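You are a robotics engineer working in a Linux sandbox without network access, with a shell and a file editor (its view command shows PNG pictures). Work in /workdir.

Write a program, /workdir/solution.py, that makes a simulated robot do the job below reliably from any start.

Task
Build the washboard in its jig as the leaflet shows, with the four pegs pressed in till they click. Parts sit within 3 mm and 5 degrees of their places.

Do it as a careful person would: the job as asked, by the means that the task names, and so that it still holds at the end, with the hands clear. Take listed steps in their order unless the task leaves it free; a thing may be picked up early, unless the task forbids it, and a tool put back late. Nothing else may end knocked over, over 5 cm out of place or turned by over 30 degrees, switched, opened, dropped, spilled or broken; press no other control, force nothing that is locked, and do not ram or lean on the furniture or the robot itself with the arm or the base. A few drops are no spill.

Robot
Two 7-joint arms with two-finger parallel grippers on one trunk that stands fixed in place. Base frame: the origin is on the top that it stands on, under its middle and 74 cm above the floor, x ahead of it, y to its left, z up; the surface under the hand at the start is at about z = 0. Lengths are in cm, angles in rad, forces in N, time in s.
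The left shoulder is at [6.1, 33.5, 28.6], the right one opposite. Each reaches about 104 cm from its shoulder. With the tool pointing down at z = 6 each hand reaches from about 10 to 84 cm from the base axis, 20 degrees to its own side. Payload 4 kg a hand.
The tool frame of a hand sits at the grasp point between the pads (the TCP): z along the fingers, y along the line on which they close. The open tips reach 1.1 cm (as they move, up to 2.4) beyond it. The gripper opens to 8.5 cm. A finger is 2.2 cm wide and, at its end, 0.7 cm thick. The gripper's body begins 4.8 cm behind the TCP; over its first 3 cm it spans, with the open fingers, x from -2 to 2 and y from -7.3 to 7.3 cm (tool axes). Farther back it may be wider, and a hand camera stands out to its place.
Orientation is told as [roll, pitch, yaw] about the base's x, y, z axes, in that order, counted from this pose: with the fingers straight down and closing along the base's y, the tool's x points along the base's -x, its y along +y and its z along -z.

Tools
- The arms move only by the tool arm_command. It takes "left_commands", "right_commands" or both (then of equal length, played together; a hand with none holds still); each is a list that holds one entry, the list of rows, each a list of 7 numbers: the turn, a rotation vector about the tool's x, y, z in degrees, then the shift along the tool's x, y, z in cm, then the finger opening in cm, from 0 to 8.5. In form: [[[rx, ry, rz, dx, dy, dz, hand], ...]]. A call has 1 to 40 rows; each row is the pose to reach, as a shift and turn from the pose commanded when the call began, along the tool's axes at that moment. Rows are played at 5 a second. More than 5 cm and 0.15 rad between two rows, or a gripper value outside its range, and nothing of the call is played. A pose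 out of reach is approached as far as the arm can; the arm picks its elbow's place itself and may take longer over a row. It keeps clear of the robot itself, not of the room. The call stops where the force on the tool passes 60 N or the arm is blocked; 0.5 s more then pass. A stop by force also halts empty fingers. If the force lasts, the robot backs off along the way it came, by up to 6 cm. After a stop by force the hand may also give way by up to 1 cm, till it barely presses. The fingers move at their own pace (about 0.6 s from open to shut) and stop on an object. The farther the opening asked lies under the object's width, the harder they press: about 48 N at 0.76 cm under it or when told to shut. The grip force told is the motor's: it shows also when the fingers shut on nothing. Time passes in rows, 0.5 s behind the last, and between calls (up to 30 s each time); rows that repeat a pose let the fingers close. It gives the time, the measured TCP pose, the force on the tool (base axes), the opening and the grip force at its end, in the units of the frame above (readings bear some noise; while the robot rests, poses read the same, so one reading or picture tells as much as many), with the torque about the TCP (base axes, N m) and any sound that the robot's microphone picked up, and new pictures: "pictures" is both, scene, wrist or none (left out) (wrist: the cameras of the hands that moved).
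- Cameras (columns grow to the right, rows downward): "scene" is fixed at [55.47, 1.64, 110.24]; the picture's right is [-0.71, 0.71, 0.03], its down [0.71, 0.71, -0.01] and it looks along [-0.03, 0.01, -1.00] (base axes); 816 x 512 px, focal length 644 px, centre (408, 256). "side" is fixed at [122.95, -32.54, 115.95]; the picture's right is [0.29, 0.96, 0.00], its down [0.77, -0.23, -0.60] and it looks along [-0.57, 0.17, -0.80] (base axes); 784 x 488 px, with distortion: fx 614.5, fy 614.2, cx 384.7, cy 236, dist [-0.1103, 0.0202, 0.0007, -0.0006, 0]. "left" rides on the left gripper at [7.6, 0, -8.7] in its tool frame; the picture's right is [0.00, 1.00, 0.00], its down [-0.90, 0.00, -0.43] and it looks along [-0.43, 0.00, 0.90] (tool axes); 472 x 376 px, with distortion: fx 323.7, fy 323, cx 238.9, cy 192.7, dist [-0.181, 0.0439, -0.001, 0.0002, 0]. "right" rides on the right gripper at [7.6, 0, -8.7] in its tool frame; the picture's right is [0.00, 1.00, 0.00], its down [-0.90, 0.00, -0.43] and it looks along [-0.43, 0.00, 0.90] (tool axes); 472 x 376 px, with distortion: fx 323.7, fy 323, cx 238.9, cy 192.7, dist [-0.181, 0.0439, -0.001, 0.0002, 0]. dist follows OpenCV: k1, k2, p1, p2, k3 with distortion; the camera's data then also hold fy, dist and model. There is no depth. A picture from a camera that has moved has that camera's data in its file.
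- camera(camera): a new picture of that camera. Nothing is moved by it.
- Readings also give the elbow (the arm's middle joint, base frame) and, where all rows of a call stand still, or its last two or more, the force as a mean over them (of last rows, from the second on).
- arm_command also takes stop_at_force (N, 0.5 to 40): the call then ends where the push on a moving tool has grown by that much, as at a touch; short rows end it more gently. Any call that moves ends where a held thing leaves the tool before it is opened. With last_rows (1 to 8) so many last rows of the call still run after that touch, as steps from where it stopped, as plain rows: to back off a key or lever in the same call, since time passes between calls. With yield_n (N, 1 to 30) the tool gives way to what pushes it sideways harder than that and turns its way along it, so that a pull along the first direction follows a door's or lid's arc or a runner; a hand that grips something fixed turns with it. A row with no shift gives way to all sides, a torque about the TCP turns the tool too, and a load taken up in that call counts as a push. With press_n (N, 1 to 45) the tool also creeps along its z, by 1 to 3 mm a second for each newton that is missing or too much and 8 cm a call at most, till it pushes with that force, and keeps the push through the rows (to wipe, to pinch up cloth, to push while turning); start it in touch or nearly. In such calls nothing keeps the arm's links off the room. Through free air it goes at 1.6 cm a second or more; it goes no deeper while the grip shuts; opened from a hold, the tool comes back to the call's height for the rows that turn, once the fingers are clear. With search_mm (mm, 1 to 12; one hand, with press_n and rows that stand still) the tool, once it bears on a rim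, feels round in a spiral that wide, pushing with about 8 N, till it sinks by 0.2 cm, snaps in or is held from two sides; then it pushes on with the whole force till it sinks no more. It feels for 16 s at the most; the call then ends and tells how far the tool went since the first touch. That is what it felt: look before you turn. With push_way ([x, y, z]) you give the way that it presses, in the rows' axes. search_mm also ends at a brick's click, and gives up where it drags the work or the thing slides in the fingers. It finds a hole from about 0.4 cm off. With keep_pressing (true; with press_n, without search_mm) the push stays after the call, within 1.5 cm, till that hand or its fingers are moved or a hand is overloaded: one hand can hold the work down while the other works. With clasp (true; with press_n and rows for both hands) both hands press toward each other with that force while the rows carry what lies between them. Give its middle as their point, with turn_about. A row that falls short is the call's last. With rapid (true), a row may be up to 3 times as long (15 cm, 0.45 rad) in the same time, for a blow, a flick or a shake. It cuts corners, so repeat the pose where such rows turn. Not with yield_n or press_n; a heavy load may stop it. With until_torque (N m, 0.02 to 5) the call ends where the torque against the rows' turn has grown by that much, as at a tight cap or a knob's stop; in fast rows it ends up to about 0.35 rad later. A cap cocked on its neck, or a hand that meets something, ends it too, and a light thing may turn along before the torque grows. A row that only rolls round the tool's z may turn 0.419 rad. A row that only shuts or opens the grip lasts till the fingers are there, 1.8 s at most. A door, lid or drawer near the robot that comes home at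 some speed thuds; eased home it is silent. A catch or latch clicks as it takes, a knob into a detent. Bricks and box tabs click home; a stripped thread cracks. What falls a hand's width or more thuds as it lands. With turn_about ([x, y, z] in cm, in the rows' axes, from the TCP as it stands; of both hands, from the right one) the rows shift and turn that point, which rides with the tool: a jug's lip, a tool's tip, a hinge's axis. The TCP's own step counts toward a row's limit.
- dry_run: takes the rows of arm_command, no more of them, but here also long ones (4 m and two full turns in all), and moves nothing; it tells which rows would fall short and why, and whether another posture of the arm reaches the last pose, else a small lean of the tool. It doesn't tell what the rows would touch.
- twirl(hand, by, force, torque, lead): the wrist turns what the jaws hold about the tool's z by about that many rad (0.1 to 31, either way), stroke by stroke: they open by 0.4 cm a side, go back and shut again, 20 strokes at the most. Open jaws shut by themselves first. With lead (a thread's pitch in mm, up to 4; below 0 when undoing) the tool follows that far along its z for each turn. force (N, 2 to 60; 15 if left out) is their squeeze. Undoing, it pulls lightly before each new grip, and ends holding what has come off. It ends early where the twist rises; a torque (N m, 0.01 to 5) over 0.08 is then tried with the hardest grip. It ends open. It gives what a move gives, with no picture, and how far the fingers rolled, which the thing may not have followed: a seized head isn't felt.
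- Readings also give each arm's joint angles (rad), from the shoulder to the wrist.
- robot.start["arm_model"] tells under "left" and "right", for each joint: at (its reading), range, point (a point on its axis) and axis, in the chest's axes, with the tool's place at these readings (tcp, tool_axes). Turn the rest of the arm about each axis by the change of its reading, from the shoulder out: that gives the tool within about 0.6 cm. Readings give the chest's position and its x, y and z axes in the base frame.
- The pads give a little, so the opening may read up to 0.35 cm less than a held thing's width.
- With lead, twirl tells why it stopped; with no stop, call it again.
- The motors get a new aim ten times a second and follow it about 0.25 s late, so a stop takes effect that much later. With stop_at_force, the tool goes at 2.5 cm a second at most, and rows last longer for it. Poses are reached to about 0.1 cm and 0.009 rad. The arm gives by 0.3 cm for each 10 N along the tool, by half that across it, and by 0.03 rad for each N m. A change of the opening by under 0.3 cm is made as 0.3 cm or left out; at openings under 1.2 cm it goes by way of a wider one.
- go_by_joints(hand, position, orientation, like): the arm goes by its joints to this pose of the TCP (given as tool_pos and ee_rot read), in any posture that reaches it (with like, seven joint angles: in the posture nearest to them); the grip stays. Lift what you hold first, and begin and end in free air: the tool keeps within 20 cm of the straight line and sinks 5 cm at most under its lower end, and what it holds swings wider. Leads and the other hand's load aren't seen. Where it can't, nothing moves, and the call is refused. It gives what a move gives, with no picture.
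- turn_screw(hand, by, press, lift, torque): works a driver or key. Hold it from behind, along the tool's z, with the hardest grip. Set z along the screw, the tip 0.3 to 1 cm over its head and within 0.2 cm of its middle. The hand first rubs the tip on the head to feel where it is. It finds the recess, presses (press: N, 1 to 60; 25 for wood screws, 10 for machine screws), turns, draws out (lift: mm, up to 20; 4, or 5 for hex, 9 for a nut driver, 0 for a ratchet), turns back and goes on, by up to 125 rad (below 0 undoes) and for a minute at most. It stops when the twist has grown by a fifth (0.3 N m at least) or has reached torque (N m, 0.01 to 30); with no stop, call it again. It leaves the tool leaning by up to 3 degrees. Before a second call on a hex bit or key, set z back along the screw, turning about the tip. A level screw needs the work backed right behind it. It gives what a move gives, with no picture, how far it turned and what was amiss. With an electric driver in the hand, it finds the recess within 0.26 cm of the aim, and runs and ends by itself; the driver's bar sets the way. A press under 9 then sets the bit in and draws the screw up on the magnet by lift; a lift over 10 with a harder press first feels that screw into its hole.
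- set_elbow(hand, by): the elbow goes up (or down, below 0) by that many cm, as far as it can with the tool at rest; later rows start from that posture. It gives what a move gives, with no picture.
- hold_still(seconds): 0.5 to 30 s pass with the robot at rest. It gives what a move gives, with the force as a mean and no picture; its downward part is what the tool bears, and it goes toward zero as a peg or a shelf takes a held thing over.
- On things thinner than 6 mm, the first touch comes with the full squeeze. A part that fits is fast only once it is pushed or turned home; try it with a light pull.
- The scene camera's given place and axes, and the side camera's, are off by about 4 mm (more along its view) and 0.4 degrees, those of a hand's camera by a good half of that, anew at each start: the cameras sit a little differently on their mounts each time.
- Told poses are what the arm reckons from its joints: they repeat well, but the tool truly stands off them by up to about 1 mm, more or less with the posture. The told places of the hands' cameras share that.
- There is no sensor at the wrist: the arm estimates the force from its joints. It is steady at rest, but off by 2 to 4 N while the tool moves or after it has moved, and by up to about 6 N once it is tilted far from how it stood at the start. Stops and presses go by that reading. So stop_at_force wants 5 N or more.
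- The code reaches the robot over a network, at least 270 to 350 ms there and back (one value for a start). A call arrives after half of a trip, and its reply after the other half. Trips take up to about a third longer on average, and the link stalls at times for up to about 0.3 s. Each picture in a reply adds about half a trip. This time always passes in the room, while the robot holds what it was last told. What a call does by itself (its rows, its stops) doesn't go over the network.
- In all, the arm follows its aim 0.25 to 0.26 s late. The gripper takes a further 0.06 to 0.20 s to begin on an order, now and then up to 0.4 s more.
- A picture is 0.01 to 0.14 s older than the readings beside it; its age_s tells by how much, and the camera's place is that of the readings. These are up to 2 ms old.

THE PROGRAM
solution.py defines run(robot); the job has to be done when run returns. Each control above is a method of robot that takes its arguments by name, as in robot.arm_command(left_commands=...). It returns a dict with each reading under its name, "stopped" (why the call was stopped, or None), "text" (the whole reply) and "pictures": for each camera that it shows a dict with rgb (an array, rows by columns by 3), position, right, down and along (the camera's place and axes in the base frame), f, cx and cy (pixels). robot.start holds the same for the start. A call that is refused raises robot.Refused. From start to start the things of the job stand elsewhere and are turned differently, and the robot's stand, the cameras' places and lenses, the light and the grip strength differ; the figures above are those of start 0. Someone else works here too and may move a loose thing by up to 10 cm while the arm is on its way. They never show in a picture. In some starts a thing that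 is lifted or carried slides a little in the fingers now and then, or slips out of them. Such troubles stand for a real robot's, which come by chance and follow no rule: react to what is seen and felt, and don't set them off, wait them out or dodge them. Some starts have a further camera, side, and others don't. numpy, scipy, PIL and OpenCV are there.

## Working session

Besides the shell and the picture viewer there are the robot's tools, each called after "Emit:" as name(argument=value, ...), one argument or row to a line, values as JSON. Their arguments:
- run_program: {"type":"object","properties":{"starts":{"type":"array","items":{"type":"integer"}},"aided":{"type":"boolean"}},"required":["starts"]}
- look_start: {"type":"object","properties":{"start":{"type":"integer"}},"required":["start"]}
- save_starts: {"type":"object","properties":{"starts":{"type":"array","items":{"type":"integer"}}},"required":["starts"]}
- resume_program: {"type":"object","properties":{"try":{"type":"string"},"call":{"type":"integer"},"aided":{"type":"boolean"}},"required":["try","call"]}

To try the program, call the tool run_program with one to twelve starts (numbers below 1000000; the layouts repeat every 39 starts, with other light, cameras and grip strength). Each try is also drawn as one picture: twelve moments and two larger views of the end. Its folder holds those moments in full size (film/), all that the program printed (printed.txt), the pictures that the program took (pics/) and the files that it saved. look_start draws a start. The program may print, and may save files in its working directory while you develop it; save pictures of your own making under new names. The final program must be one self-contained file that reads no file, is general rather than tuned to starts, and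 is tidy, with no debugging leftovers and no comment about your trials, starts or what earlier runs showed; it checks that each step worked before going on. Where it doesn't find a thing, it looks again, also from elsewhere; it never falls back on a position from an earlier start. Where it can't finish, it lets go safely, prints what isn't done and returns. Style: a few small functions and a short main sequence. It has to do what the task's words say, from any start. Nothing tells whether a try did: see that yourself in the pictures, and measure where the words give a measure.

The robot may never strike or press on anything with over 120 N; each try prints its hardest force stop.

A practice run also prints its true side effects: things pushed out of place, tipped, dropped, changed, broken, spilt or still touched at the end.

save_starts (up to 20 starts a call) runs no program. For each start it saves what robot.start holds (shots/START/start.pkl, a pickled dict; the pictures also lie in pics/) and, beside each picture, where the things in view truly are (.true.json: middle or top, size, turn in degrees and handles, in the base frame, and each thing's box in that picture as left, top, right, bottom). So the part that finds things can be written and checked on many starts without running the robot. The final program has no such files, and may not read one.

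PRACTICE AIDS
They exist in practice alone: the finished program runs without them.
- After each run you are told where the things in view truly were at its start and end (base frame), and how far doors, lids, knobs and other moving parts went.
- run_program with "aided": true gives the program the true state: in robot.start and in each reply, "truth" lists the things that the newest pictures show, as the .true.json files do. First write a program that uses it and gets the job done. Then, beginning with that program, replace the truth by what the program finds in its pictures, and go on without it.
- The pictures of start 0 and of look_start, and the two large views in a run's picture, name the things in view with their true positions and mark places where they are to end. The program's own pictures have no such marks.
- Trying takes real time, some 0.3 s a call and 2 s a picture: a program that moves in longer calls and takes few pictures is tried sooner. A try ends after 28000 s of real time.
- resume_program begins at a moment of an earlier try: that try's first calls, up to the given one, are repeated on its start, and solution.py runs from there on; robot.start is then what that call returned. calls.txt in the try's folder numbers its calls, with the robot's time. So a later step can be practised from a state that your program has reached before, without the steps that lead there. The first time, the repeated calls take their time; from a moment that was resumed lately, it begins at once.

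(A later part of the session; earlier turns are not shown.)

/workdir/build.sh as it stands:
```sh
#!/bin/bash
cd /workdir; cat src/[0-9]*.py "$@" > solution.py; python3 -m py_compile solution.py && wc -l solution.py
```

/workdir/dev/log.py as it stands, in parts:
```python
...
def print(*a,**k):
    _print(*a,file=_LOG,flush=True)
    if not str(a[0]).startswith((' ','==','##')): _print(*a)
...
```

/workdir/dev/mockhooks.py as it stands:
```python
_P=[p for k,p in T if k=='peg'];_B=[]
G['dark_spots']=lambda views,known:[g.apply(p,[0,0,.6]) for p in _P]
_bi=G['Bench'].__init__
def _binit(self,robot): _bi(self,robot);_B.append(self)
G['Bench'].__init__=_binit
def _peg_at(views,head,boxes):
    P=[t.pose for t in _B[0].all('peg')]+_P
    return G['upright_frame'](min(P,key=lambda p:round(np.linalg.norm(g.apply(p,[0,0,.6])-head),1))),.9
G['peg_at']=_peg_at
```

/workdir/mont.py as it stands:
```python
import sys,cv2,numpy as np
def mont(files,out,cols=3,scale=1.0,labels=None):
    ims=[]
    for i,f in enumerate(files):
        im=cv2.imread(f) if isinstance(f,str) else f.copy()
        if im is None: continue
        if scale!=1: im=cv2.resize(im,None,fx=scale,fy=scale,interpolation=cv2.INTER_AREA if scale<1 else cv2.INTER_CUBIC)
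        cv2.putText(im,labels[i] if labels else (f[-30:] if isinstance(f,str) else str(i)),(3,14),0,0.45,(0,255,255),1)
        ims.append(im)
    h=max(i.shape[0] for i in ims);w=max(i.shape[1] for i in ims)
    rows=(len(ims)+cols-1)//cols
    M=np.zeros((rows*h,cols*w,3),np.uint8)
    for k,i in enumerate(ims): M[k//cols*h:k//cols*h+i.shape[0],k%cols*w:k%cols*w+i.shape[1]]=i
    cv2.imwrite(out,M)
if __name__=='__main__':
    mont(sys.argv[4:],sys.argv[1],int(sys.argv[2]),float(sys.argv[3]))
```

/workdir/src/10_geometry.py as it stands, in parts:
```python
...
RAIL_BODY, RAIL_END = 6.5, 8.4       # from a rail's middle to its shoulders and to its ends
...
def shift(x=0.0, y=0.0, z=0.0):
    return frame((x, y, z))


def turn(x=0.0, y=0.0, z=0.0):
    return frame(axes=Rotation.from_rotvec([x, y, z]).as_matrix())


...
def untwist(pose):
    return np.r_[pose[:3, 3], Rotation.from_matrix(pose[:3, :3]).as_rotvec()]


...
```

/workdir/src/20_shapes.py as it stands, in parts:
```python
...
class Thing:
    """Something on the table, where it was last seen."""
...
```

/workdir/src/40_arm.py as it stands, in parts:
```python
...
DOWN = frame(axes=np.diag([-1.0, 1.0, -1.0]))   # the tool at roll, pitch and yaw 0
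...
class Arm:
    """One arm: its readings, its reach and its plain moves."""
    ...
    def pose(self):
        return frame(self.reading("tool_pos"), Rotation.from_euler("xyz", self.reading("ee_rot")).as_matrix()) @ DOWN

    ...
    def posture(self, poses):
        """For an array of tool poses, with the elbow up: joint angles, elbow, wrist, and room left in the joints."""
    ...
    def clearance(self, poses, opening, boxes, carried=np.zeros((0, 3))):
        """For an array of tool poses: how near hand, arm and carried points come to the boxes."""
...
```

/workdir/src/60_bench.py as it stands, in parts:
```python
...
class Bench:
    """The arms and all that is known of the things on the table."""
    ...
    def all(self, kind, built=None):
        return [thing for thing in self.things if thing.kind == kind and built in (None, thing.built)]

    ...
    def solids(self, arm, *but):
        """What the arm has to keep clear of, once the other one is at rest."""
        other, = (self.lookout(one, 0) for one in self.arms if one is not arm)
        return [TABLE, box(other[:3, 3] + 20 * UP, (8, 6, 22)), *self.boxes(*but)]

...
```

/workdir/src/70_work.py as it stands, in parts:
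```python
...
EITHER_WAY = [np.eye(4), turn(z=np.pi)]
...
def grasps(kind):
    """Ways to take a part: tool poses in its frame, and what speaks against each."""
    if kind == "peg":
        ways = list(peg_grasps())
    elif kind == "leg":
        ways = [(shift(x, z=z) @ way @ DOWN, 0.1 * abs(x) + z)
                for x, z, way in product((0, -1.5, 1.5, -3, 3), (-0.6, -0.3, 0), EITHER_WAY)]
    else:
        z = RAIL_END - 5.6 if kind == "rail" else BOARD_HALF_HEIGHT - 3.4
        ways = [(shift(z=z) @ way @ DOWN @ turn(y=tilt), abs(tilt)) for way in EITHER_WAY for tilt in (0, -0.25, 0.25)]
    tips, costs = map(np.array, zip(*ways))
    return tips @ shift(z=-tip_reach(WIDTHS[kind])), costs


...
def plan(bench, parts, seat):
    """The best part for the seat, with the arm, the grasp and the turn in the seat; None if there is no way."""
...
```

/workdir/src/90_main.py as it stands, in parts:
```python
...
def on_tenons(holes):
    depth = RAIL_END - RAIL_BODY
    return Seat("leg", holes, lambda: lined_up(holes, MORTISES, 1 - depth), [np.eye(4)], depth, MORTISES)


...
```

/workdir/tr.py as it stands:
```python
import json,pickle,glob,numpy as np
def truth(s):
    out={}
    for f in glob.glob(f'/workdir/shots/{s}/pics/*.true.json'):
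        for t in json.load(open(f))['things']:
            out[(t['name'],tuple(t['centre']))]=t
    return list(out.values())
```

```bash
cd /workdir && cat > t_ck.py <<'E'
from offline import *
def load(d,n=None):
    f=sorted(glob.glob(d+'/ck*.pkl'))[-1] if n is None else d+'/ck%03d.pkl'%n
    st=pickle.load(open(f,'rb'));b=Bench.__new__(Bench);b.things=[];b.arms=[];vars(b).update(st.get('bench',{}))
    for k,dd in st['things']:
        t=Thing(k,dd['pose']);vars(t).update(dd);b.things.append(t)
    for dd in st['arms']:
        a=Arm.__new__(Arm);vars(a).update(dd);a.load=None if dd['load'] is None else b.things[dd['load']];b.arms.append(a)
    return b
E
python3 - <<'E'
from t_ck import *
for s in (7,22):
    b=load(f'runs/018_start{s}');leg=b.all('leg',False)[0];low=b.all('leg',True)[0]
    rails=sorted(b.all("rail"), key=lambda rail: (inv(low.pose) @ rail.pose)[0, 3])
    seat=on_tenons([Thing("hole", rail.pose @ shift(z=RAIL_END)) for rail in rails])
    H,c=grasps('leg');print(s,untwist(leg.pose),[t for t in truth(s) if 'leg' in t['name']][:2])
    for a in b.arms:
        P=leg.pose@H;G=seat.where()@H
        print(a.hand,'room',a.posture(P)[3][:6],a.posture(shift(z=4)@P)[3][:6],'free',a.clearance(P,4.4,b.solids(a,leg))[:6],'goal',a.posture(G)[3][:6],a.clearance(G,4.4,b.solids(a,leg))[:6])
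    r=plan(b,[leg],seat);print(r and (r[1].hand,untwist(r[2])))
E
```

```text
7 [66.95  0.06  1.68  0.13  0.16  1.49] [{'name': 'washboard leg', 'centre': [67.0, 0.1, 1.7], 'size': [34.0, 3.2, 2.0], 'yaw': 86.0, 'tilt': 10, 'foot_top_z': [0.0, 3.4], 'box': [150, 221, 363, 254]}, {'name': 'washboard leg', 'centre': [57.1, -2.7, 1.8], 'size': [34.0, 3.2, 2.0], 'yaw': 94.0, 'tilt': 0, 'foot_top_z': [0.8, 2.8], 'box': [125, 163, 359, 201]}]
left room [-0.2  -0.2  -0.21 -0.21 -0.21 -0.21] [-0.24 -0.24 -0.25 -0.25 -0.25 -0.25] free [0.6  0.6  0.89 0.89 1.19 1.19] goal [0.81 0.49 0.81 0.49 0.8  0.49] [1.28 1.28 1.42 1.42 1.61 1.61]
right room [-0.28 -0.28 -0.29 -0.29 -0.29 -0.29] [-0.32 -0.32 -0.33 -0.33 -0.34 -0.34] free [-0.65 -0.65 -0.61 -0.61 -0.57 -0.57] goal [0.58 0.74 0.58 0.75 0.58 0.76] [1.28 1.28 1.42 1.42 1.61 1.61]
None
22 [66.19  4.91  1.6  -0.25  0.25 -1.57] [{'name': 'washboard leg', 'centre': [66.4, 4.9, 1.4], 'size': [34.0, 3.2, 2.0], 'yaw': -91.0, 'tilt': 18, 'foot_top_z': [0.0, 2.9], 'box': [151, 221, 367, 245]}, {'name': 'washboard leg', 'centre': [60.7, -2.0, 1.8], 'size': [34.0, 3.2, 2.0], 'yaw': -89.0, 'tilt': 0, 'foot_top_z': [0.8, 2.8], 'box': [101, 189, 328, 217]}]
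left room [-0.31 -0.31 -0.32 -0.32 -0.33 -0.33] [-0.34 -0.34 -0.36 -0.36 -0.37 -0.37] free [0.21 0.21 0.49 0.49 0.78 0.78] goal [0.8  0.48 0.81 0.48 0.81 0.48] [1.32 1.32 1.46 1.46 1.64 1.64]
right room [-0.76 -0.76 -0.77 -0.77 -0.78 -0.78] [-0.79 -0.79 -0.8  -0.8  -0.81 -0.81] free [-0.25 -0.25 -0.23 -0.23 -0.21 -0.21] goal [0.57 0.74 0.57 0.75 0.57 0.75] [1.32 1.32 1.46 1.46 1.64 1.64]
None
```

```bash
cd /workdir && python3 - <<'E'
def sub(f,a,b,n=1):
    s=open(f).read();assert s.count(a)>=1,(f,a);open(f,'w').write(s.replace(a,b) if n==0 else s.replace(a,b,n))
sub('src/70_work.py','''        ways = [(shift(x, z=z) @ way @ DOWN, 0.1 * abs(x) + z)
                for x, z, way in product((0, -1.5, 1.5, -3, 3), (-0.6, -0.3, 0), EITHER_WAY)]''','''        ways = [(shift(x, z=z) @ way @ DOWN @ turn(y=tilt), 0.1 * abs(x) + z + 0.6 + abs(tilt)) for x, z, way, tilt in
                product((0, -2, 2, -4, 4), (-0.6, -0.3, 0), EITHER_WAY, (0, -0.25, 0.25, -0.5, 0.5))]''')
from t_ck import *
for s in (7,22):
    b=load(f'runs/018_start{s}');leg=b.all('leg',False)[0];low=b.all('leg',True)[0]
    rails=sorted(b.all("rail"), key=lambda rail: (inv(low.pose) @ rail.pose)[0, 3])
    seat=on_tenons([Thing("hole", rail.pose @ shift(z=RAIL_END)) for rail in rails])
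    r=plan(b,[leg],seat);print(r and (r[1].hand,untwist(r[2]@DOWN),r[1].posture((leg.pose@r[2])[None])[3]))
E
python3 smoke.py 7 20 22 29 2>&1 | cut -c1-300; ./build.sh dev/log.py
```

```text
('right', array([-1.08,  0.  ,  1.38,  0.  , -0.5 ,  0.  ]), array([0.49]))
('left', array([-4.56,  0.  ,  1.89,  0.  , -0.25,  0.  ]), array([0.07]))
7: t778 n394 cpu16 lle rra rra rra rra lhe lri rle rpe30 lpe75 | the left arm has no free way
20: t954 n480 cpu23 lle rra rra rra rra lhe lri lle rpe30 rpe75 rpe75 | there is no peg that a hand can take
22: t1021 n503 cpu27 lle rra rra rra rra lhe lri rle rpe0 rpe30 rpe135 lpe75 | there is no peg that a hand can take
29: t857 n440 cpu12 lle rra rra rra rra rhe rri rle rpe0 rpe0 rpe90 | the right arm has no free way
1424 solution.py
```

Emit:
run_program(
  starts=[12,0,7,22,6,5,17,11],
)

```text
start 12: the program ran to its end; ended at 140 s after 46 calls; force stops 0; side effects: wb leg is still touched; picture: runs/021_start12/film.png
truly, at the start (base frame, cm): washboard jig middle [46.0, -3.0, 1.0], turned 90.0 degrees; washboard leg middle [65.5, -0.6, 1.8], turned 90.0 degrees; washboard leg middle [58.9, -0.6, 1.8], turned 90.0 degrees; washboard rail middle [59.1, -36.2, 9.4], turned 90.0 degrees; washboard rail middle [52.7, -36.2, 9.4], turned 90.0 degrees; washboard rail middle [46.3, -36.2, 9.4], turned 90.0 degrees; washboard rail middle [39.9, -36.2, 9.4], turned 90.0 degrees; head board middle [52.3, 29.6, 7.3], turned 95.0 degrees; ribbed panel middle [44.1, 28.9, 7.3], turned 95.0 degrees; peg middle [59.1, -29.4, 2.2], turned 90.0 degrees; peg middle [52.7, -29.4, 2.2], turned 90.0 degrees; peg middle [46.3, -29.4, 2.2], turned 90.0 degrees; peg middle [39.9, -29.4, 2.2], turned 90.0 degrees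; washboard leaflet middle [20.3, -3.7, 13.3], turned 102.0 degrees; rail board middle [49.5, -33.0, 1.5], turned 90.0 degrees; leg board middle [62.2, -0.6, 0.4], turned 90.0 degrees
truly, at the end (base frame, cm): washboard jig middle [46.0, -3.0, 1.0], turned 90.0 degrees; washboard leg middle [65.5, -0.6, 1.8], turned 90.0 degrees; washboard leg middle [42.0, -14.0, 6.3], turned 90.0 degrees; washboard rail middle [59.1, -36.2, 9.4], turned 90.0 degrees; washboard rail middle [52.7, -36.2, 9.4], turned 90.0 degrees; washboard rail middle [46.3, -36.2, 9.4], turned 90.0 degrees; washboard rail middle [39.9, -36.2, 9.4], turned 90.0 degrees; head board middle [52.3, 29.6, 7.3], turned 95.0 degrees; ribbed panel middle [44.1, 28.9, 7.3], turned 95.0 degrees; peg middle [59.1, -29.4, 2.2], turned 90.0 degrees; peg middle [52.7, -29.4, 2.2], turned 90.0 degrees; peg middle [46.3, -29.4, 2.2], turned 90.0 degrees; peg middle [39.9, -29.4, 2.2], turned 90.0 degrees; rail board middle [49.5, -33.0, 1.5], turned 90.0 degrees; washboard leaflet middle [20.3, -3.7, 13.3], turned 102.0 degrees; leg board middle [62.2, -0.6, 0.4], turned 90.0 degrees
what is to bear the leg is not where it was

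start 0: the program ran to its end; ended at 145 s after 46 calls; force stops 0; side effects: wb leg is still touched; picture: runs/021_start0/film.png
truly, at the start (base frame, cm): washboard jig middle [41.7, -5.0, 1.0], turned 135.0 degrees; washboard leg middle [53.8, 9.5, 1.8], turned 131.0 degrees; washboard leg middle [48.8, 5.2, 1.8], turned 131.0 degrees; washboard rail middle [74.5, -19.2, 9.4], turned 135.0 degrees; washboard rail middle [69.9, -23.7, 9.4], turned 135.0 degrees; washboard rail middle [65.4, -28.2, 9.4], turned 135.0 degrees; washboard rail middle [60.9, -32.7, 9.4], turned 135.0 degrees; head board middle [23.5, 22.6, 7.3], turned 141.0 degrees; ribbed panel middle [18.3, 16.2, 7.3], turned 141.0 degrees; peg middle [69.9, -18.6, 1.8], turned -152.0 degrees; peg middle [65.1, -18.9, 2.2], turned 135.0 degrees; peg middle [69.3, -31.4, 1.0], turned 0.0 degrees; peg middle [56.1, -27.9, 2.2], turned 135.0 degrees; leg board middle [51.3, 7.3, 0.4], turned 131.0 degrees; washboard leaflet middle [27.7, -22.8, 13.3], turned 131.0 degrees; rail board middle [65.4, -23.7, 1.5], turned 135.0 degrees
truly, at the end (base frame, cm): washboard jig middle [41.7, -5.0, 1.0], turned 135.0 degrees; washboard leg middle [46.8, -15.5, 6.2], turned 135.0 degrees; washboard leg middle [48.8, 5.2, 1.8], turned 131.0 degrees; washboard rail middle [74.5, -19.2, 9.4], turned 135.0 degrees; washboard rail middle [69.9, -23.7, 9.4], turned 135.0 degrees; washboard rail middle [65.4, -28.2, 9.4], turned 135.0 degrees; washboard rail middle [60.9, -32.7, 9.4], turned 135.0 degrees; head board middle [23.5, 22.6, 7.3], turned 141.0 degrees; ribbed panel middle [18.3, 16.2, 7.3], turned 141.0 degrees; peg middle [69.9, -18.6, 1.8], turned -152.0 degrees;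 peg middle [65.1, -18.9, 2.2], turned 135.0 degrees; peg middle [69.3, -31.4, 1.0], turned 0.0 degrees; peg middle [56.1, -27.9, 2.2], turned 135.0 degrees; washboard leaflet middle [27.7, -22.8, 13.3], turned 131.0 degrees; rail board middle [65.4, -23.7, 1.5], turned 135.0 degrees; leg board middle [51.3, 7.3, 0.4], turned 131.0 degrees
what is to bear the leg is not where it was

start 7: the program ran to its end; ended at 141 s after 46 calls; force stops 0; side effects: wb leg is still touched; picture: runs/021_start7/film.png
truly, at the start (base frame, cm): washboard jig middle [46.0, -3.0, 1.0], turned 90.0 degrees; washboard leg middle [67.0, 0.1, 1.7], turned 86.0 degrees; washboard leg middle [57.1, -2.7, 1.8], turned 94.0 degrees; washboard rail middle [59.1, -37.7, 9.4], turned 88.0 degrees; washboard rail middle [52.7, -37.6, 9.4], turned 88.0 degrees; washboard rail middle [46.3, -37.4, 9.4], turned 88.0 degrees; washboard rail middle [39.9, -37.2, 9.4], turned 88.0 degrees; head board middle [52.2, 29.0, 7.3], turned 90.0 degrees; ribbed panel middle [44.0, 29.0, 7.3], turned 90.0 degrees; peg middle [57.1, -30.6, 1.8], turned -117.0 degrees; peg middle [62.9, -39.2, 1.0], turned -162.0 degrees; peg middle [36.5, -23.7, 1.0], turned -90.0 degrees; peg middle [40.1, -30.4, 2.2], turned 88.0 degrees; washboard leaflet middle [19.3, -4.3, 13.3], turned 94.0 degrees; rail board middle [49.6, -34.3, 1.5], turned 88.0 degrees; leg board middle [60.4, -2.4, 0.4], turned 94.0 degrees
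truly, at the end (base frame, cm): washboard jig middle [46.0, -3.0, 1.0], turned 90.0 degrees; washboard leg middle [67.0, 0.1, 1.7], turned 86.0 degrees; washboard leg middle [41.9, -14.0, 6.2], turned 90.0 degrees; washboard rail middle [59.1, -37.7, 9.4], turned 88.0 degrees; washboard rail middle [52.7, -37.6, 9.4], turned 88.0 degrees; washboard rail middle [46.3, -37.4, 9.4], turned 88.0 degrees; washboard rail middle [39.9, -37.2, 9.4], turned 88.0 degrees; head board middle [52.2, 29.0, 7.3], turned 90.0 degrees; ribbed panel middle [44.0, 29.0, 7.3], turned 90.0 degrees; peg middle [57.1, -30.6, 1.8], turned -117.0 degrees; peg middle [62.9, -39.2, 1.0], turned -162.0 degrees; peg middle [36.5, -23.7, 1.0], turned -90.0 degrees; peg middle [40.1, -30.4, 2.2], turned 88.0 degrees; leg board middle [60.4, -2.4, 0.4], turned 94.0 degrees; rail board middle [49.6, -34.3, 1.5], turned 88.0 degrees; washboard leaflet middle [19.3, -4.3, 13.3], turned 94.0 degrees
what is to bear the leg is not where it was

start 22: the program ran to its end; ended at 144 s after 47 calls; force stops 0; side effects: wb leg is still touched; picture: runs/021_start22/film.png
truly, at the start (base frame, cm): washboard jig middle [46.0, -3.0, 1.0], turned 90.0 degrees; washboard leg middle [66.4, 4.9, 1.4], turned -91.0 degrees; washboard leg middle [60.7, -2.0, 1.8], turned -89.0 degrees; washboard rail middle [59.1, -36.2, 9.4], turned 90.0 degrees; washboard rail middle [52.7, -36.2, 9.4], turned 90.0 degrees; washboard rail middle [46.3, -36.2, 9.4], turned 90.0 degrees; washboard rail middle [39.9, -36.2, 9.4], turned 90.0 degrees; head board middle [52.2, 29.0, 7.3], turned 90.0 degrees; ribbed panel middle [44.0, 29.0, 7.3], turned 90.0 degrees; peg middle [59.1, -29.4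, 2.2], turned 90.0 degrees; peg middle [55.6, -26.9, 1.8], turned -4.0 degrees; peg middle [50.7, -24.7, 0.9], turned 64.0 degrees; peg middle [39.9, -29.4, 2.2], turned 90.0 degrees; rail board middle [49.5, -33.0, 1.5], turned 90.0 degrees; washboard leaflet middle [21.5, -4.8, 13.3], turned 85.0 degrees; leg board middle [58.8, 0.3, 0.4], turned 91.0 degrees
truly, at the end (base frame, cm): washboard jig middle [46.0, -3.0, 1.0], turned 90.0 degrees; washboard leg middle [66.4, 4.9, 1.4], turned -91.0 degrees; washboard leg middle [41.9, -14.1, 6.3], turned 90.0 degrees; washboard rail middle [59.1, -36.2, 9.4], turned 90.0 degrees; washboard rail middle [52.7, -36.2, 9.4], turned 90.0 degrees; washboard rail middle [46.3, -36.2, 9.4], turned 90.0 degrees; washboard rail middle [39.9, -36.2, 9.4], turned 90.0 degrees; head board middle [52.2, 29.0, 7.3], turned 90.0 degrees; ribbed panel middle [44.0, 29.0, 7.3], turned 90.0 degrees; peg middle [59.1, -29.4, 2.2], turned 90.0 degrees; peg middle [55.6, -26.9, 1.8], turned -4.0 degrees; peg middle [50.7, -24.7, 0.9], turned 64.0 degrees; peg middle [39.9, -29.4, 2.2], turned 90.0 degrees; washboard leaflet middle [21.5, -4.8, 13.3], turned 85.0 degrees; rail board middle [49.5, -33.0, 1.5], turned 90.0 degrees; leg board middle [58.8, 0.3, 0.4], turned 91.0 degrees
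what is to bear the leg is not where it was

start 6: the program ran to its end; ended at 143 s after 45 calls; force stops 0; side effects: none; picture: runs/021_start6/film.png
truly, at the start (base frame, cm): washboard jig middle [45.2, -1.9, 1.0], turned 96.0 degrees; washboard leg middle [66.1, -2.9, 1.8], turned 94.0 degrees; washboard leg middle [59.5, -3.4, 1.8], turned 94.0 degrees; washboard rail middle [59.1, -36.2, 9.4], turned 90.0 degrees; washboard rail middle [52.7, -36.2, 9.4], turned 90.0 degrees; washboard rail middle [46.3, -36.2, 9.4], turned 90.0 degrees; washboard rail middle [39.9, -36.2, 9.4], turned 90.0 degrees; head board middle [51.9, 28.7, 7.3], turned 84.0 degrees; ribbed panel middle [43.7, 29.6, 7.3], turned 84.0 degrees; peg middle [59.1, -29.4, 2.2], turned 90.0 degrees; peg middle [52.7, -29.4, 2.2], turned 90.0 degrees; peg middle [46.3, -29.4, 2.2], turned 90.0 degrees; peg middle [39.9, -29.4, 2.2], turned 90.0 degrees; leg board middle [62.8, -3.1, 0.4], turned 94.0 degrees; rail board middle [49.5, -33.0, 1.5], turned 90.0 degrees; washboard leaflet middle [21.6, 3.9, 13.3], turned 79.0 degrees
truly, at the end (base frame, cm): 
the leg slipped out of the hand

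start 5: the program ran to its end; ended at 139 s after 46 calls; force stops 0; side effects: wb leg is still touched; picture: runs/021_start5/film.png
truly, at the start (base frame, cm): washboard jig middle [41.7, -5.0, 1.0], turned 135.0 degrees; washboard leg middle [57.7, 7.3, 1.8], turned 132.0 degrees; washboard leg middle [52.8, 2.9, 1.8], turned 132.0 degrees; washboard rail middle [74.5, -19.2, 9.4], turned 135.0 degrees; washboard rail middle [69.9, -23.7, 9.4], turned 135.0 degrees; washboard rail middle [65.4, -28.2, 9.4], turned 135.0 degrees; washboard rail middle [60.9, -32.7, 9.4], turned 135.0 degrees; head board middle [23.5, 22.1, 7.3], turned 135.0 degrees; ribbed panel middle [17.7, 16.3, 7.3], turned 135.0 degrees; peg middle [69.6, -14.4, 2.2], turned 135.0 degrees; peg middle [62.6, -14.7, 1.2], turned 165.0 degrees; peg middle [53.1, -30.7, 1.0], turned -67.0 degrees; peg middle [56.1, -27.9, 2.2], turned 135.0 degrees; leg board middle [55.3, 5.1, 0.4], turned 132.0 degrees; pen pot middle [44.5, -72.8, 4.9], turned 155.0 degrees; rail board middle [65.4, -23.7, 1.5], turned 135.0 degrees
truly, at the end (base frame, cm): washboard jig middle [41.7, -5.0, 1.0], turned 135.0 degrees; washboard leg middle [57.7, 7.3, 1.8], turned 132.0 degrees; washboard leg middle [31.0, 11.2, 5.7], turned 135.0 degrees; washboard rail middle [74.5, -19.2, 9.4], turned 135.0 degrees; washboard rail middle [69.9, -23.7, 9.4], turned 135.0 degrees; washboard rail middle [65.4, -28.2, 9.4], turned 135.0 degrees; washboard rail middle [60.9, -32.7, 9.4], turned 135.0 degrees; head board middle [23.5, 22.1, 7.3], turned 135.0 degrees; ribbed panel middle [17.7, 16.3, 7.3], turned 135.0 degrees; peg middle [69.6, -14.4, 2.2], turned 135.0 degrees; peg middle [62.6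, -14.7, 1.2], turned 165.0 degrees; peg middle [53.1, -30.7, 1.0], turned -67.0 degrees; peg middle [56.1, -27.9, 2.2], turned 135.0 degrees; panel board middle [20.5, 19.1, 1.6], turned 135.0 degrees; leg board middle [55.3, 5.1, 0.4], turned 132.0 degrees; washboard leaflet middle [22.0, -18.6, 13.3], turned 150.0 degrees
what is to bear the leg is not where it was

start 17: the program ran to its end; ended at 136 s after 46 calls; force stops 0; side effects: wb leg is still touched; picture: runs/021_start17/film.png
truly, at the start (base frame, cm): washboard jig middle [46.0, -3.0, 1.0], turned 90.0 degrees; washboard leg middle [65.3, -4.2, 1.8], turned 87.0 degrees; washboard leg middle [58.7, -3.8, 1.8], turned 87.0 degrees; washboard rail middle [59.1, -36.2, 9.4], turned 90.0 degrees; washboard rail middle [52.7, -36.2, 9.4], turned 90.0 degrees; washboard rail middle [46.3, -36.2, 9.4], turned 90.0 degrees; washboard rail middle [39.9, -36.2, 9.4], turned 90.0 degrees; head board middle [52.2, 29.0, 7.3], turned 90.0 degrees; ribbed panel middle [44.0, 29.0, 7.3], turned 90.0 degrees; peg middle [61.0, -31.8, 1.8], turned 105.0 degrees; peg middle [54.1, -25.4, 1.2], turned 101.0 degrees; peg middle [44.7, -41.1, 1.0], turned 76.0 degrees; peg middle [39.9, -29.4, 2.2], turned 90.0 degrees; leg board middle [62.0, -4.0, 0.4], turned 87.0 degrees; washboard leaflet middle [22.0, 3.4, 13.3], turned 89.0 degrees; rail board middle [49.5, -33.0, 1.5], turned 90.0 degrees
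truly, at the end (base frame, cm): washboard jig middle [46.0, -3.0, 1.0], turned 90.0 degrees; washboard leg middle [65.3, -4.2, 1.8], turned 87.0 degrees; washboard leg middle [49.9, 16.0, 6.2], turned 90.0 degrees; washboard rail middle [59.1, -36.2, 9.4], turned 90.0 degrees; washboard rail middle [52.7, -36.2, 9.4], turned 90.0 degrees; washboard rail middle [46.3, -36.2, 9.4], turned 90.0 degrees; washboard rail middle [39.9, -36.2, 9.4], turned 90.0 degrees; head board middle [52.2, 29.0, 7.3], turned 90.0 degrees; ribbed panel middle [44.0, 29.0, 7.3], turned 90.0 degrees; peg middle [61.0, -31.8, 1.8], turned 105.0 degrees; peg middle [54.1, -25.4, 1.2], turned 101.0 degrees; peg middle [44.7, -41.1, 1.0], turned 76.0 degrees; peg middle [39.9, -29.4, 2.2], turned 90.0 degrees; panel board middle [48.0, 29.0, 1.6], turned 90.0 degrees; leg board middle [62.0, -4.0, 0.4], turned 87.0 degrees; washboard leaflet middle [22.0, 3.4, 13.3], turned 89.0 degrees
what is to bear the leg is not where it was

start 11: the program ran to its end; ended at 140 s after 46 calls; force stops 0; side effects: wb leg is still touched; picture: runs/021_start11/film.png
truly, at the start (base frame, cm): washboard jig middle [45.1, -4.6, 1.0], turned -101.0 degrees; washboard leg middle [65.8, -3.3, 1.8], turned 85.0 degrees; washboard leg middle [59.2, -2.8, 1.8], turned 85.0 degrees; washboard rail middle [59.1, -36.2, 9.4], turned 90.0 degrees; washboard rail middle [52.7, -36.2, 9.4], turned 90.0 degrees; washboard rail middle [46.3, -36.2, 9.4], turned 90.0 degrees; washboard rail middle [39.9, -36.2, 9.4], turned 90.0 degrees; head board middle [52.3, 29.0, 7.3], turned 96.0 degrees; ribbed panel middle [44.1, 28.1, 7.3], turned 96.0 degrees; peg middle [56.7, -29.6, 1.8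], turned -178.0 degrees; peg middle [56.9, -44.0, 1.0], turned 40.0 degrees; peg middle [35.4, -29.3, 1.0], turned 35.0 degrees; peg middle [39.9, -29.4, 2.2], turned 90.0 degrees; rail board middle [49.5, -33.0, 1.5], turned 90.0 degrees; washboard leaflet middle [20.7, -2.6, 13.3], turned 98.0 degrees; leg board middle [62.5, -3.0, 0.4], turned 85.0 degrees
truly, at the end (base frame, cm): washboard jig middle [45.1, -4.6, 1.0], turned -101.0 degrees; washboard leg middle [65.8, -3.3, 1.8], turned 85.0 degrees; washboard leg middle [43.3, 6.9, 6.2], turned -101.0 degrees; washboard rail middle [59.1, -36.2, 9.4], turned 90.0 degrees; washboard rail middle [52.7, -36.2, 9.4], turned 90.0 degrees; washboard rail middle [46.3, -36.2, 9.4], turned 90.0 degrees; washboard rail middle [39.9, -36.2, 9.4], turned 90.0 degrees; head board middle [52.1, 29.0, 7.3], turned 96.0 degrees; ribbed panel middle [43.5, 28.2, 7.3], turned 95.0 degrees; peg middle [56.7, -29.6, 1.8], turned -178.0 degrees; peg middle [56.9, -44.0, 1.0], turned 40.0 degrees; peg middle [35.4, -29.3, 1.0], turned 35.0 degrees; peg middle [39.9, -29.4, 2.2], turned 90.0 degrees; leg board middle [62.5, -3.0, 0.4], turned 85.0 degrees; panel board middle [47.9, 28.6, 1.6], turned 95.0 degrees; washboard leaflet middle [20.7, -2.6, 13.3], turned 98.0 degrees
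the left arm has no free way
```

```bash
cd /workdir; grep -h " jig " runs/021_start*/log.txt | grep fit | cut -c1-150; echo; tail -n 14 runs/021_start11/log.txt | cut -c1-230; echo; tail -n 9 runs/021_start6/log.txt | cut -c1-230; python3 showfit.py 1.6 0 021/12:5@0 021/12:5@1 021/12:5@2 021/12:5@3
```

```text
    fit#5 jig  views [16, 17, 18] sup 0.31 -> [41.93 -5.05 0.01 | -0.0 0.0 135.0] delta [-0.04 0.03 -0.00 | 0.0 -0.0 -0.0]
    fit#5 jig  views [16, 17] sup 0.78 -> [45.33 -4.58 0.00 | 0.0 -0.0 -100.5] delta [0.00 0.10 -0.00 | 0.0 -0.0 0.2]
    fit#5 jig  views [16, 17, 18] sup 0.22 -> [45.97 -3.09 -0.00 | -0.0 -0.0 90.0] delta [-0.04 -0.02 -0.00 | -0.0 -0.0 -0.0]
    fit#5 jig  views [16, 17, 18] sup 0.25 -> [45.94 -2.99 -0.01 | -0.0 -0.0 90.0] delta [0.01 0.03 -0.00 | 0.0 -0.0 0.1]
    fit#5 jig  views [16, 17, 18] sup 0.25 -> [45.92 -2.97 -0.01 | 0.0 -0.0 89.9] delta [0.04 -0.02 -0.00 | 0.0 -0.0 -0.0]
    fit#5 jig  views [16, 17, 18] sup 0.30 -> [41.73 -5.04 -0.01 | -0.0 0.0 135.0] delta [-0.03 -0.07 -0.00 | -0.0 -0.0 0.1]
    fit#5 jig  views [16, 17, 18] sup 0.25 -> [46.06 -2.99 0.00 | -0.0 -0.0 90.0] delta [-0.03 -0.14 -0.00 | 0.0 -0.0 0.0]

    fit#1 leg BEST views [11, 12] sup 1.00 -> [59.36 -2.76 1.90 | -0.3 -0.3 85.3] delta [0.00 0.05 0.17 | -0.2 0.1 0.1]
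    PICK leg left slant 0 [59.36 -2.76 1.90 | -0.3 -0.3 85.3] [59.35 -2.76 3.56 | lean -0.0 -0.4 yaw 85.3]
  t117 l n5 [59.36 -2.83 10.61 | lean 0.1 -0.4 yaw 85.3] err[0.07 -0.02 -0.05|-0.1 -0.1 0.0] F[-1.0, -0.9, 0.4] T[0.06, -0.05, 0.15] gap 4.44/0 q3=-0.7 q7=0.7  
    fit#2 leg INHAND  views [13] sup 0.75 -> [59.35 -2.74 1.90 | -0.3 -0.3 85.3] delta [-0.01 0.03 -0.00 | -0.0 0.0 0.0]
  t122 l n18 [59.34 -2.76 3.56 | lean 0.1 -0.4 yaw 85.3] err[0.02 -0.00 -0.00|-0.1 -0.1 0.0] F[-0.8, -2.0, 1.8] T[0.24, 0.0, 0.16] gap 4.44/0 q3=-0.7 q7=0.7 {'stop_at_force': 10} 
  t124 l n3 [59.35 -2.77 3.57 | lean 0.1 -0.4 yaw 85.3] err[0.03 -0.01 -0.01|-0.1 -0.1 0.0] F[-0.7, -1.9, 1.9] T[0.24, 0.01, 0.18] gap 3.19/36 q3=-0.7 q7=0.7  
    fit#3 leg INHAND  views [14] sup 1.00 -> [59.39 -2.78 1.89 | -0.2 -0.4 85.3] delta [-0.04 -0.00 0.03 | 0.0 -0.2 0.1]
  t127 l n8 [59.33 -2.82 7.60 | lean -0.0 -0.3 yaw 85.3] err[0.08 0.00 -0.04|-0.1 -0.0 0.0] F[-1.1, -2.3, -1.5] T[0.23, -0.1, 0.02] gap 3.19/36 q3=-0.7 q7=0.7 {'stop_at_force': 30} 
    fit#4 leg INHAND  views [15] sup 0.76 -> [59.35 -2.79 5.83 | -0.1 -0.5 85.3] delta [-0.00 0.00 0.03 | -0.0 -0.2 -0.0]
  t135 l n29 [51.14 5.47 7.91 | lean 0.1 -0.0 yaw -100.8] err[-0.05 -0.06 0.03|0.0 -0.2 0.1] F[-0.3, 0.3, -0.6] T[-0.15, -0.01, 0.25] gap 3.19/36 q3=-0.0 q7=-1.9  
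  t138 l n7 [43.35 6.92 7.91 | lean 0.2 0.1 yaw -100.8] err[-0.07 0.01 0.03|0.1 -0.1 0.1] F[0.9, 0.2, -1.0] T[0.06, -0.13, -0.1] gap 3.19/36 q3=-0.0 q7=-2.0  
    fit#5 jig  views [16, 17] sup 0.78 -> [45.33 -4.58 0.00 | 0.0 -0.0 -100.5] delta [0.00 0.10 -0.00 | 0.0 -0.0 0.2]
    fit#6 leg INHAND  views [18] sup 0.92 -> [43.47 6.90 6.17 | -0.0 -0.1 -100.9] delta [0.02 0.01 -0.01 | -0.0 -0.0 0.1]
the left arm has no free way

    fit#2 leg INHAND  views [13] sup 0.62 -> [59.41 -3.37 1.81 | -0.3 -0.4 94.3] delta [-0.01 0.02 -0.00 | -0.0 -0.0 0.0]
  t129 l n18 [59.39 -3.39 3.40 | lean 0.3 -0.5 yaw 94.2] err[0.02 0.01 0.06|0.1 -0.2 0.1] F[0.4, 0.2, -0.7] T[0.05, -0.03, 0.07] gap 4.44/0 q3=-0.7 q7=0.6 {'stop_at_force': 10} 
  t131 l n3 [59.38 -3.42 3.51 | lean 0.2 -0.6 yaw 94.6] err[0.05 0.02 -0.05|0.2 -0.2 -0.3] F[0.7, 1.0, -0.1] T[-0.1, -0.02, -0.07] gap 3.20/48 q3=-0.6 q7=0.6  
    fit#3 leg INHAND  views [14] sup 0.97 -> [59.37 -3.41 1.78 | -0.5 -0.6 94.4] delta [-0.01 -0.01 0.03 | -0.1 -0.1 0.2]
  t134 l n8 [59.42 -3.38 7.43 | lean 0.2 -0.5 yaw 94.7] err[0.01 -0.02 0.03|0.1 -0.1 -0.4] F[0.4, 0.3, -3.1] T[-0.03, -0.09, -0.14] gap 3.20/48 q3=-0.7 q7=0.6 {'stop_at_force': 30} 
    fit#4 leg INHAND  views [15] sup 0.64 -> [59.37 -3.39 5.73 | -0.2 -0.7 94.5] delta [-0.00 0.00 0.03 | -0.0 -0.3 -0.0]
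  t138 l n11 [50.49 -12.36 7.97 | lean -0.1 -0.2 yaw 97.0] err[0.03 -0.04 -0.00|0.1 -0.1 -0.3] F[2.3, -0.6, -1.5] T[-0.02, 0.39, 0.11] gap 3.20/48 q3=-0.7 q7=0.3  
  t140 l n7 [42.47 -13.27 7.94 | lean -0.1 -0.2 yaw 97.1] err[-0.00 0.03 0.03|0.1 -0.1 -0.4] F[2.1, -0.2, -0.9] T[-0.06, 0.24, -0.09] gap 3.20/47 q3=-0.7 q7=0.1  
the leg slipped out of the handTraceback (most recent call last):
  File "/workdir/showfit.py", line 27, in <module>
    for n in ([fs[0]['views'][int(vi)]] if vi else fs[0]['views'][:3]):
               ~~~~~~~~~~~~~~^^^^^^^^^
IndexError: list index out of range
```

View /workdir/v/a.png

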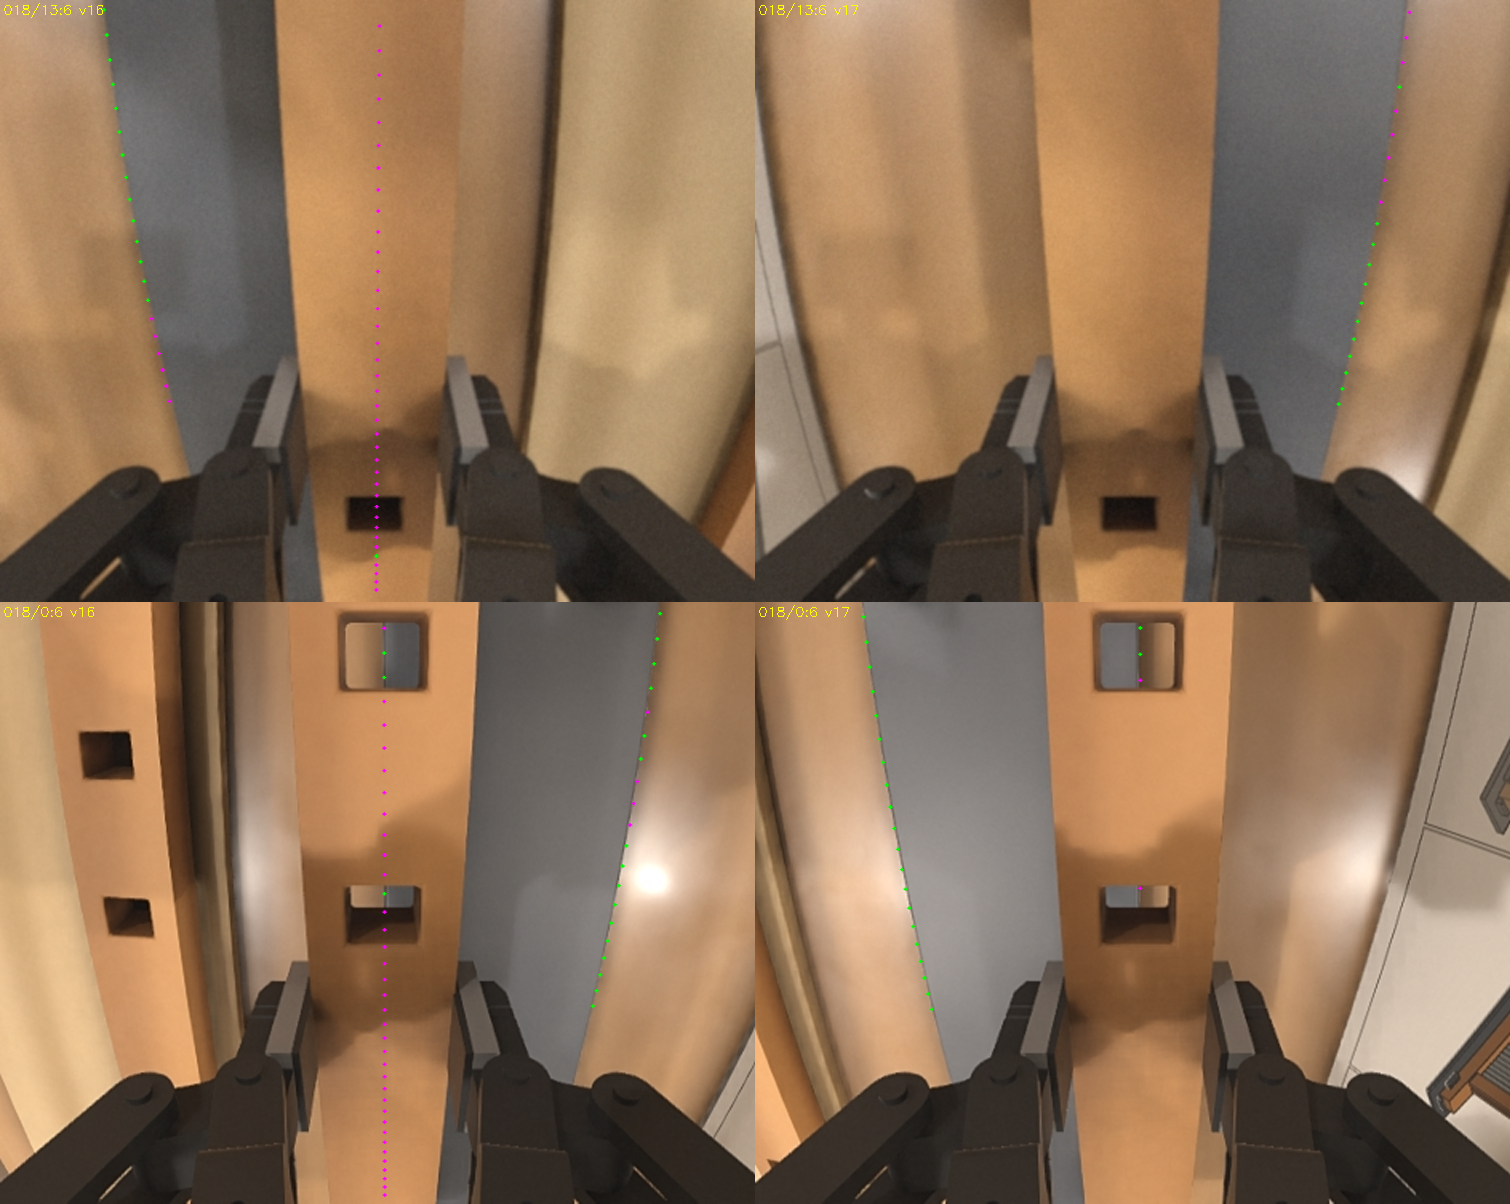

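```bash
cd /workdir && python3 showfit.py 1.1 0 021/12:5 && python3 - <<'E'
import cv2,glob,numpy as np
a=cv2.imread('/workdir/v/a.png');f=sorted(glob.glob('/workdir/runs/021_start6/film/*'));print(f)
b=cv2.imread('/workdir/runs/021_start6/film.png');print(a.shape,b.shape)
E
tail -3 runs/021_start6/calls.txt
```

```text
['/workdir/runs/021_start6/film/00_0s.png', '/workdir/runs/021_start6/film/01_15s.png', '/workdir/runs/021_start6/film/02_37s.png', '/workdir/runs/021_start6/film/03_46s.png', '/workdir/runs/021_start6/film/04_51s.png', '/workdir/runs/021_start6/film/05_62s.png', '/workdir/runs/021_start6/film/06_70s.png', '/workdir/runs/021_start6/film/07_109s.png', '/workdir/runs/021_start6/film/08_115s.png', '/workdir/runs/021_start6/film/09_122s.png', '/workdir/runs/021_start6/film/10_138s.png', '/workdir/runs/021_start6/film/11_143s.png']
(414, 1557, 3) (1000, 1280, 3)
43 140.2 s arm_command
44 140.6 s camera
45 142.7 s arm_command
```

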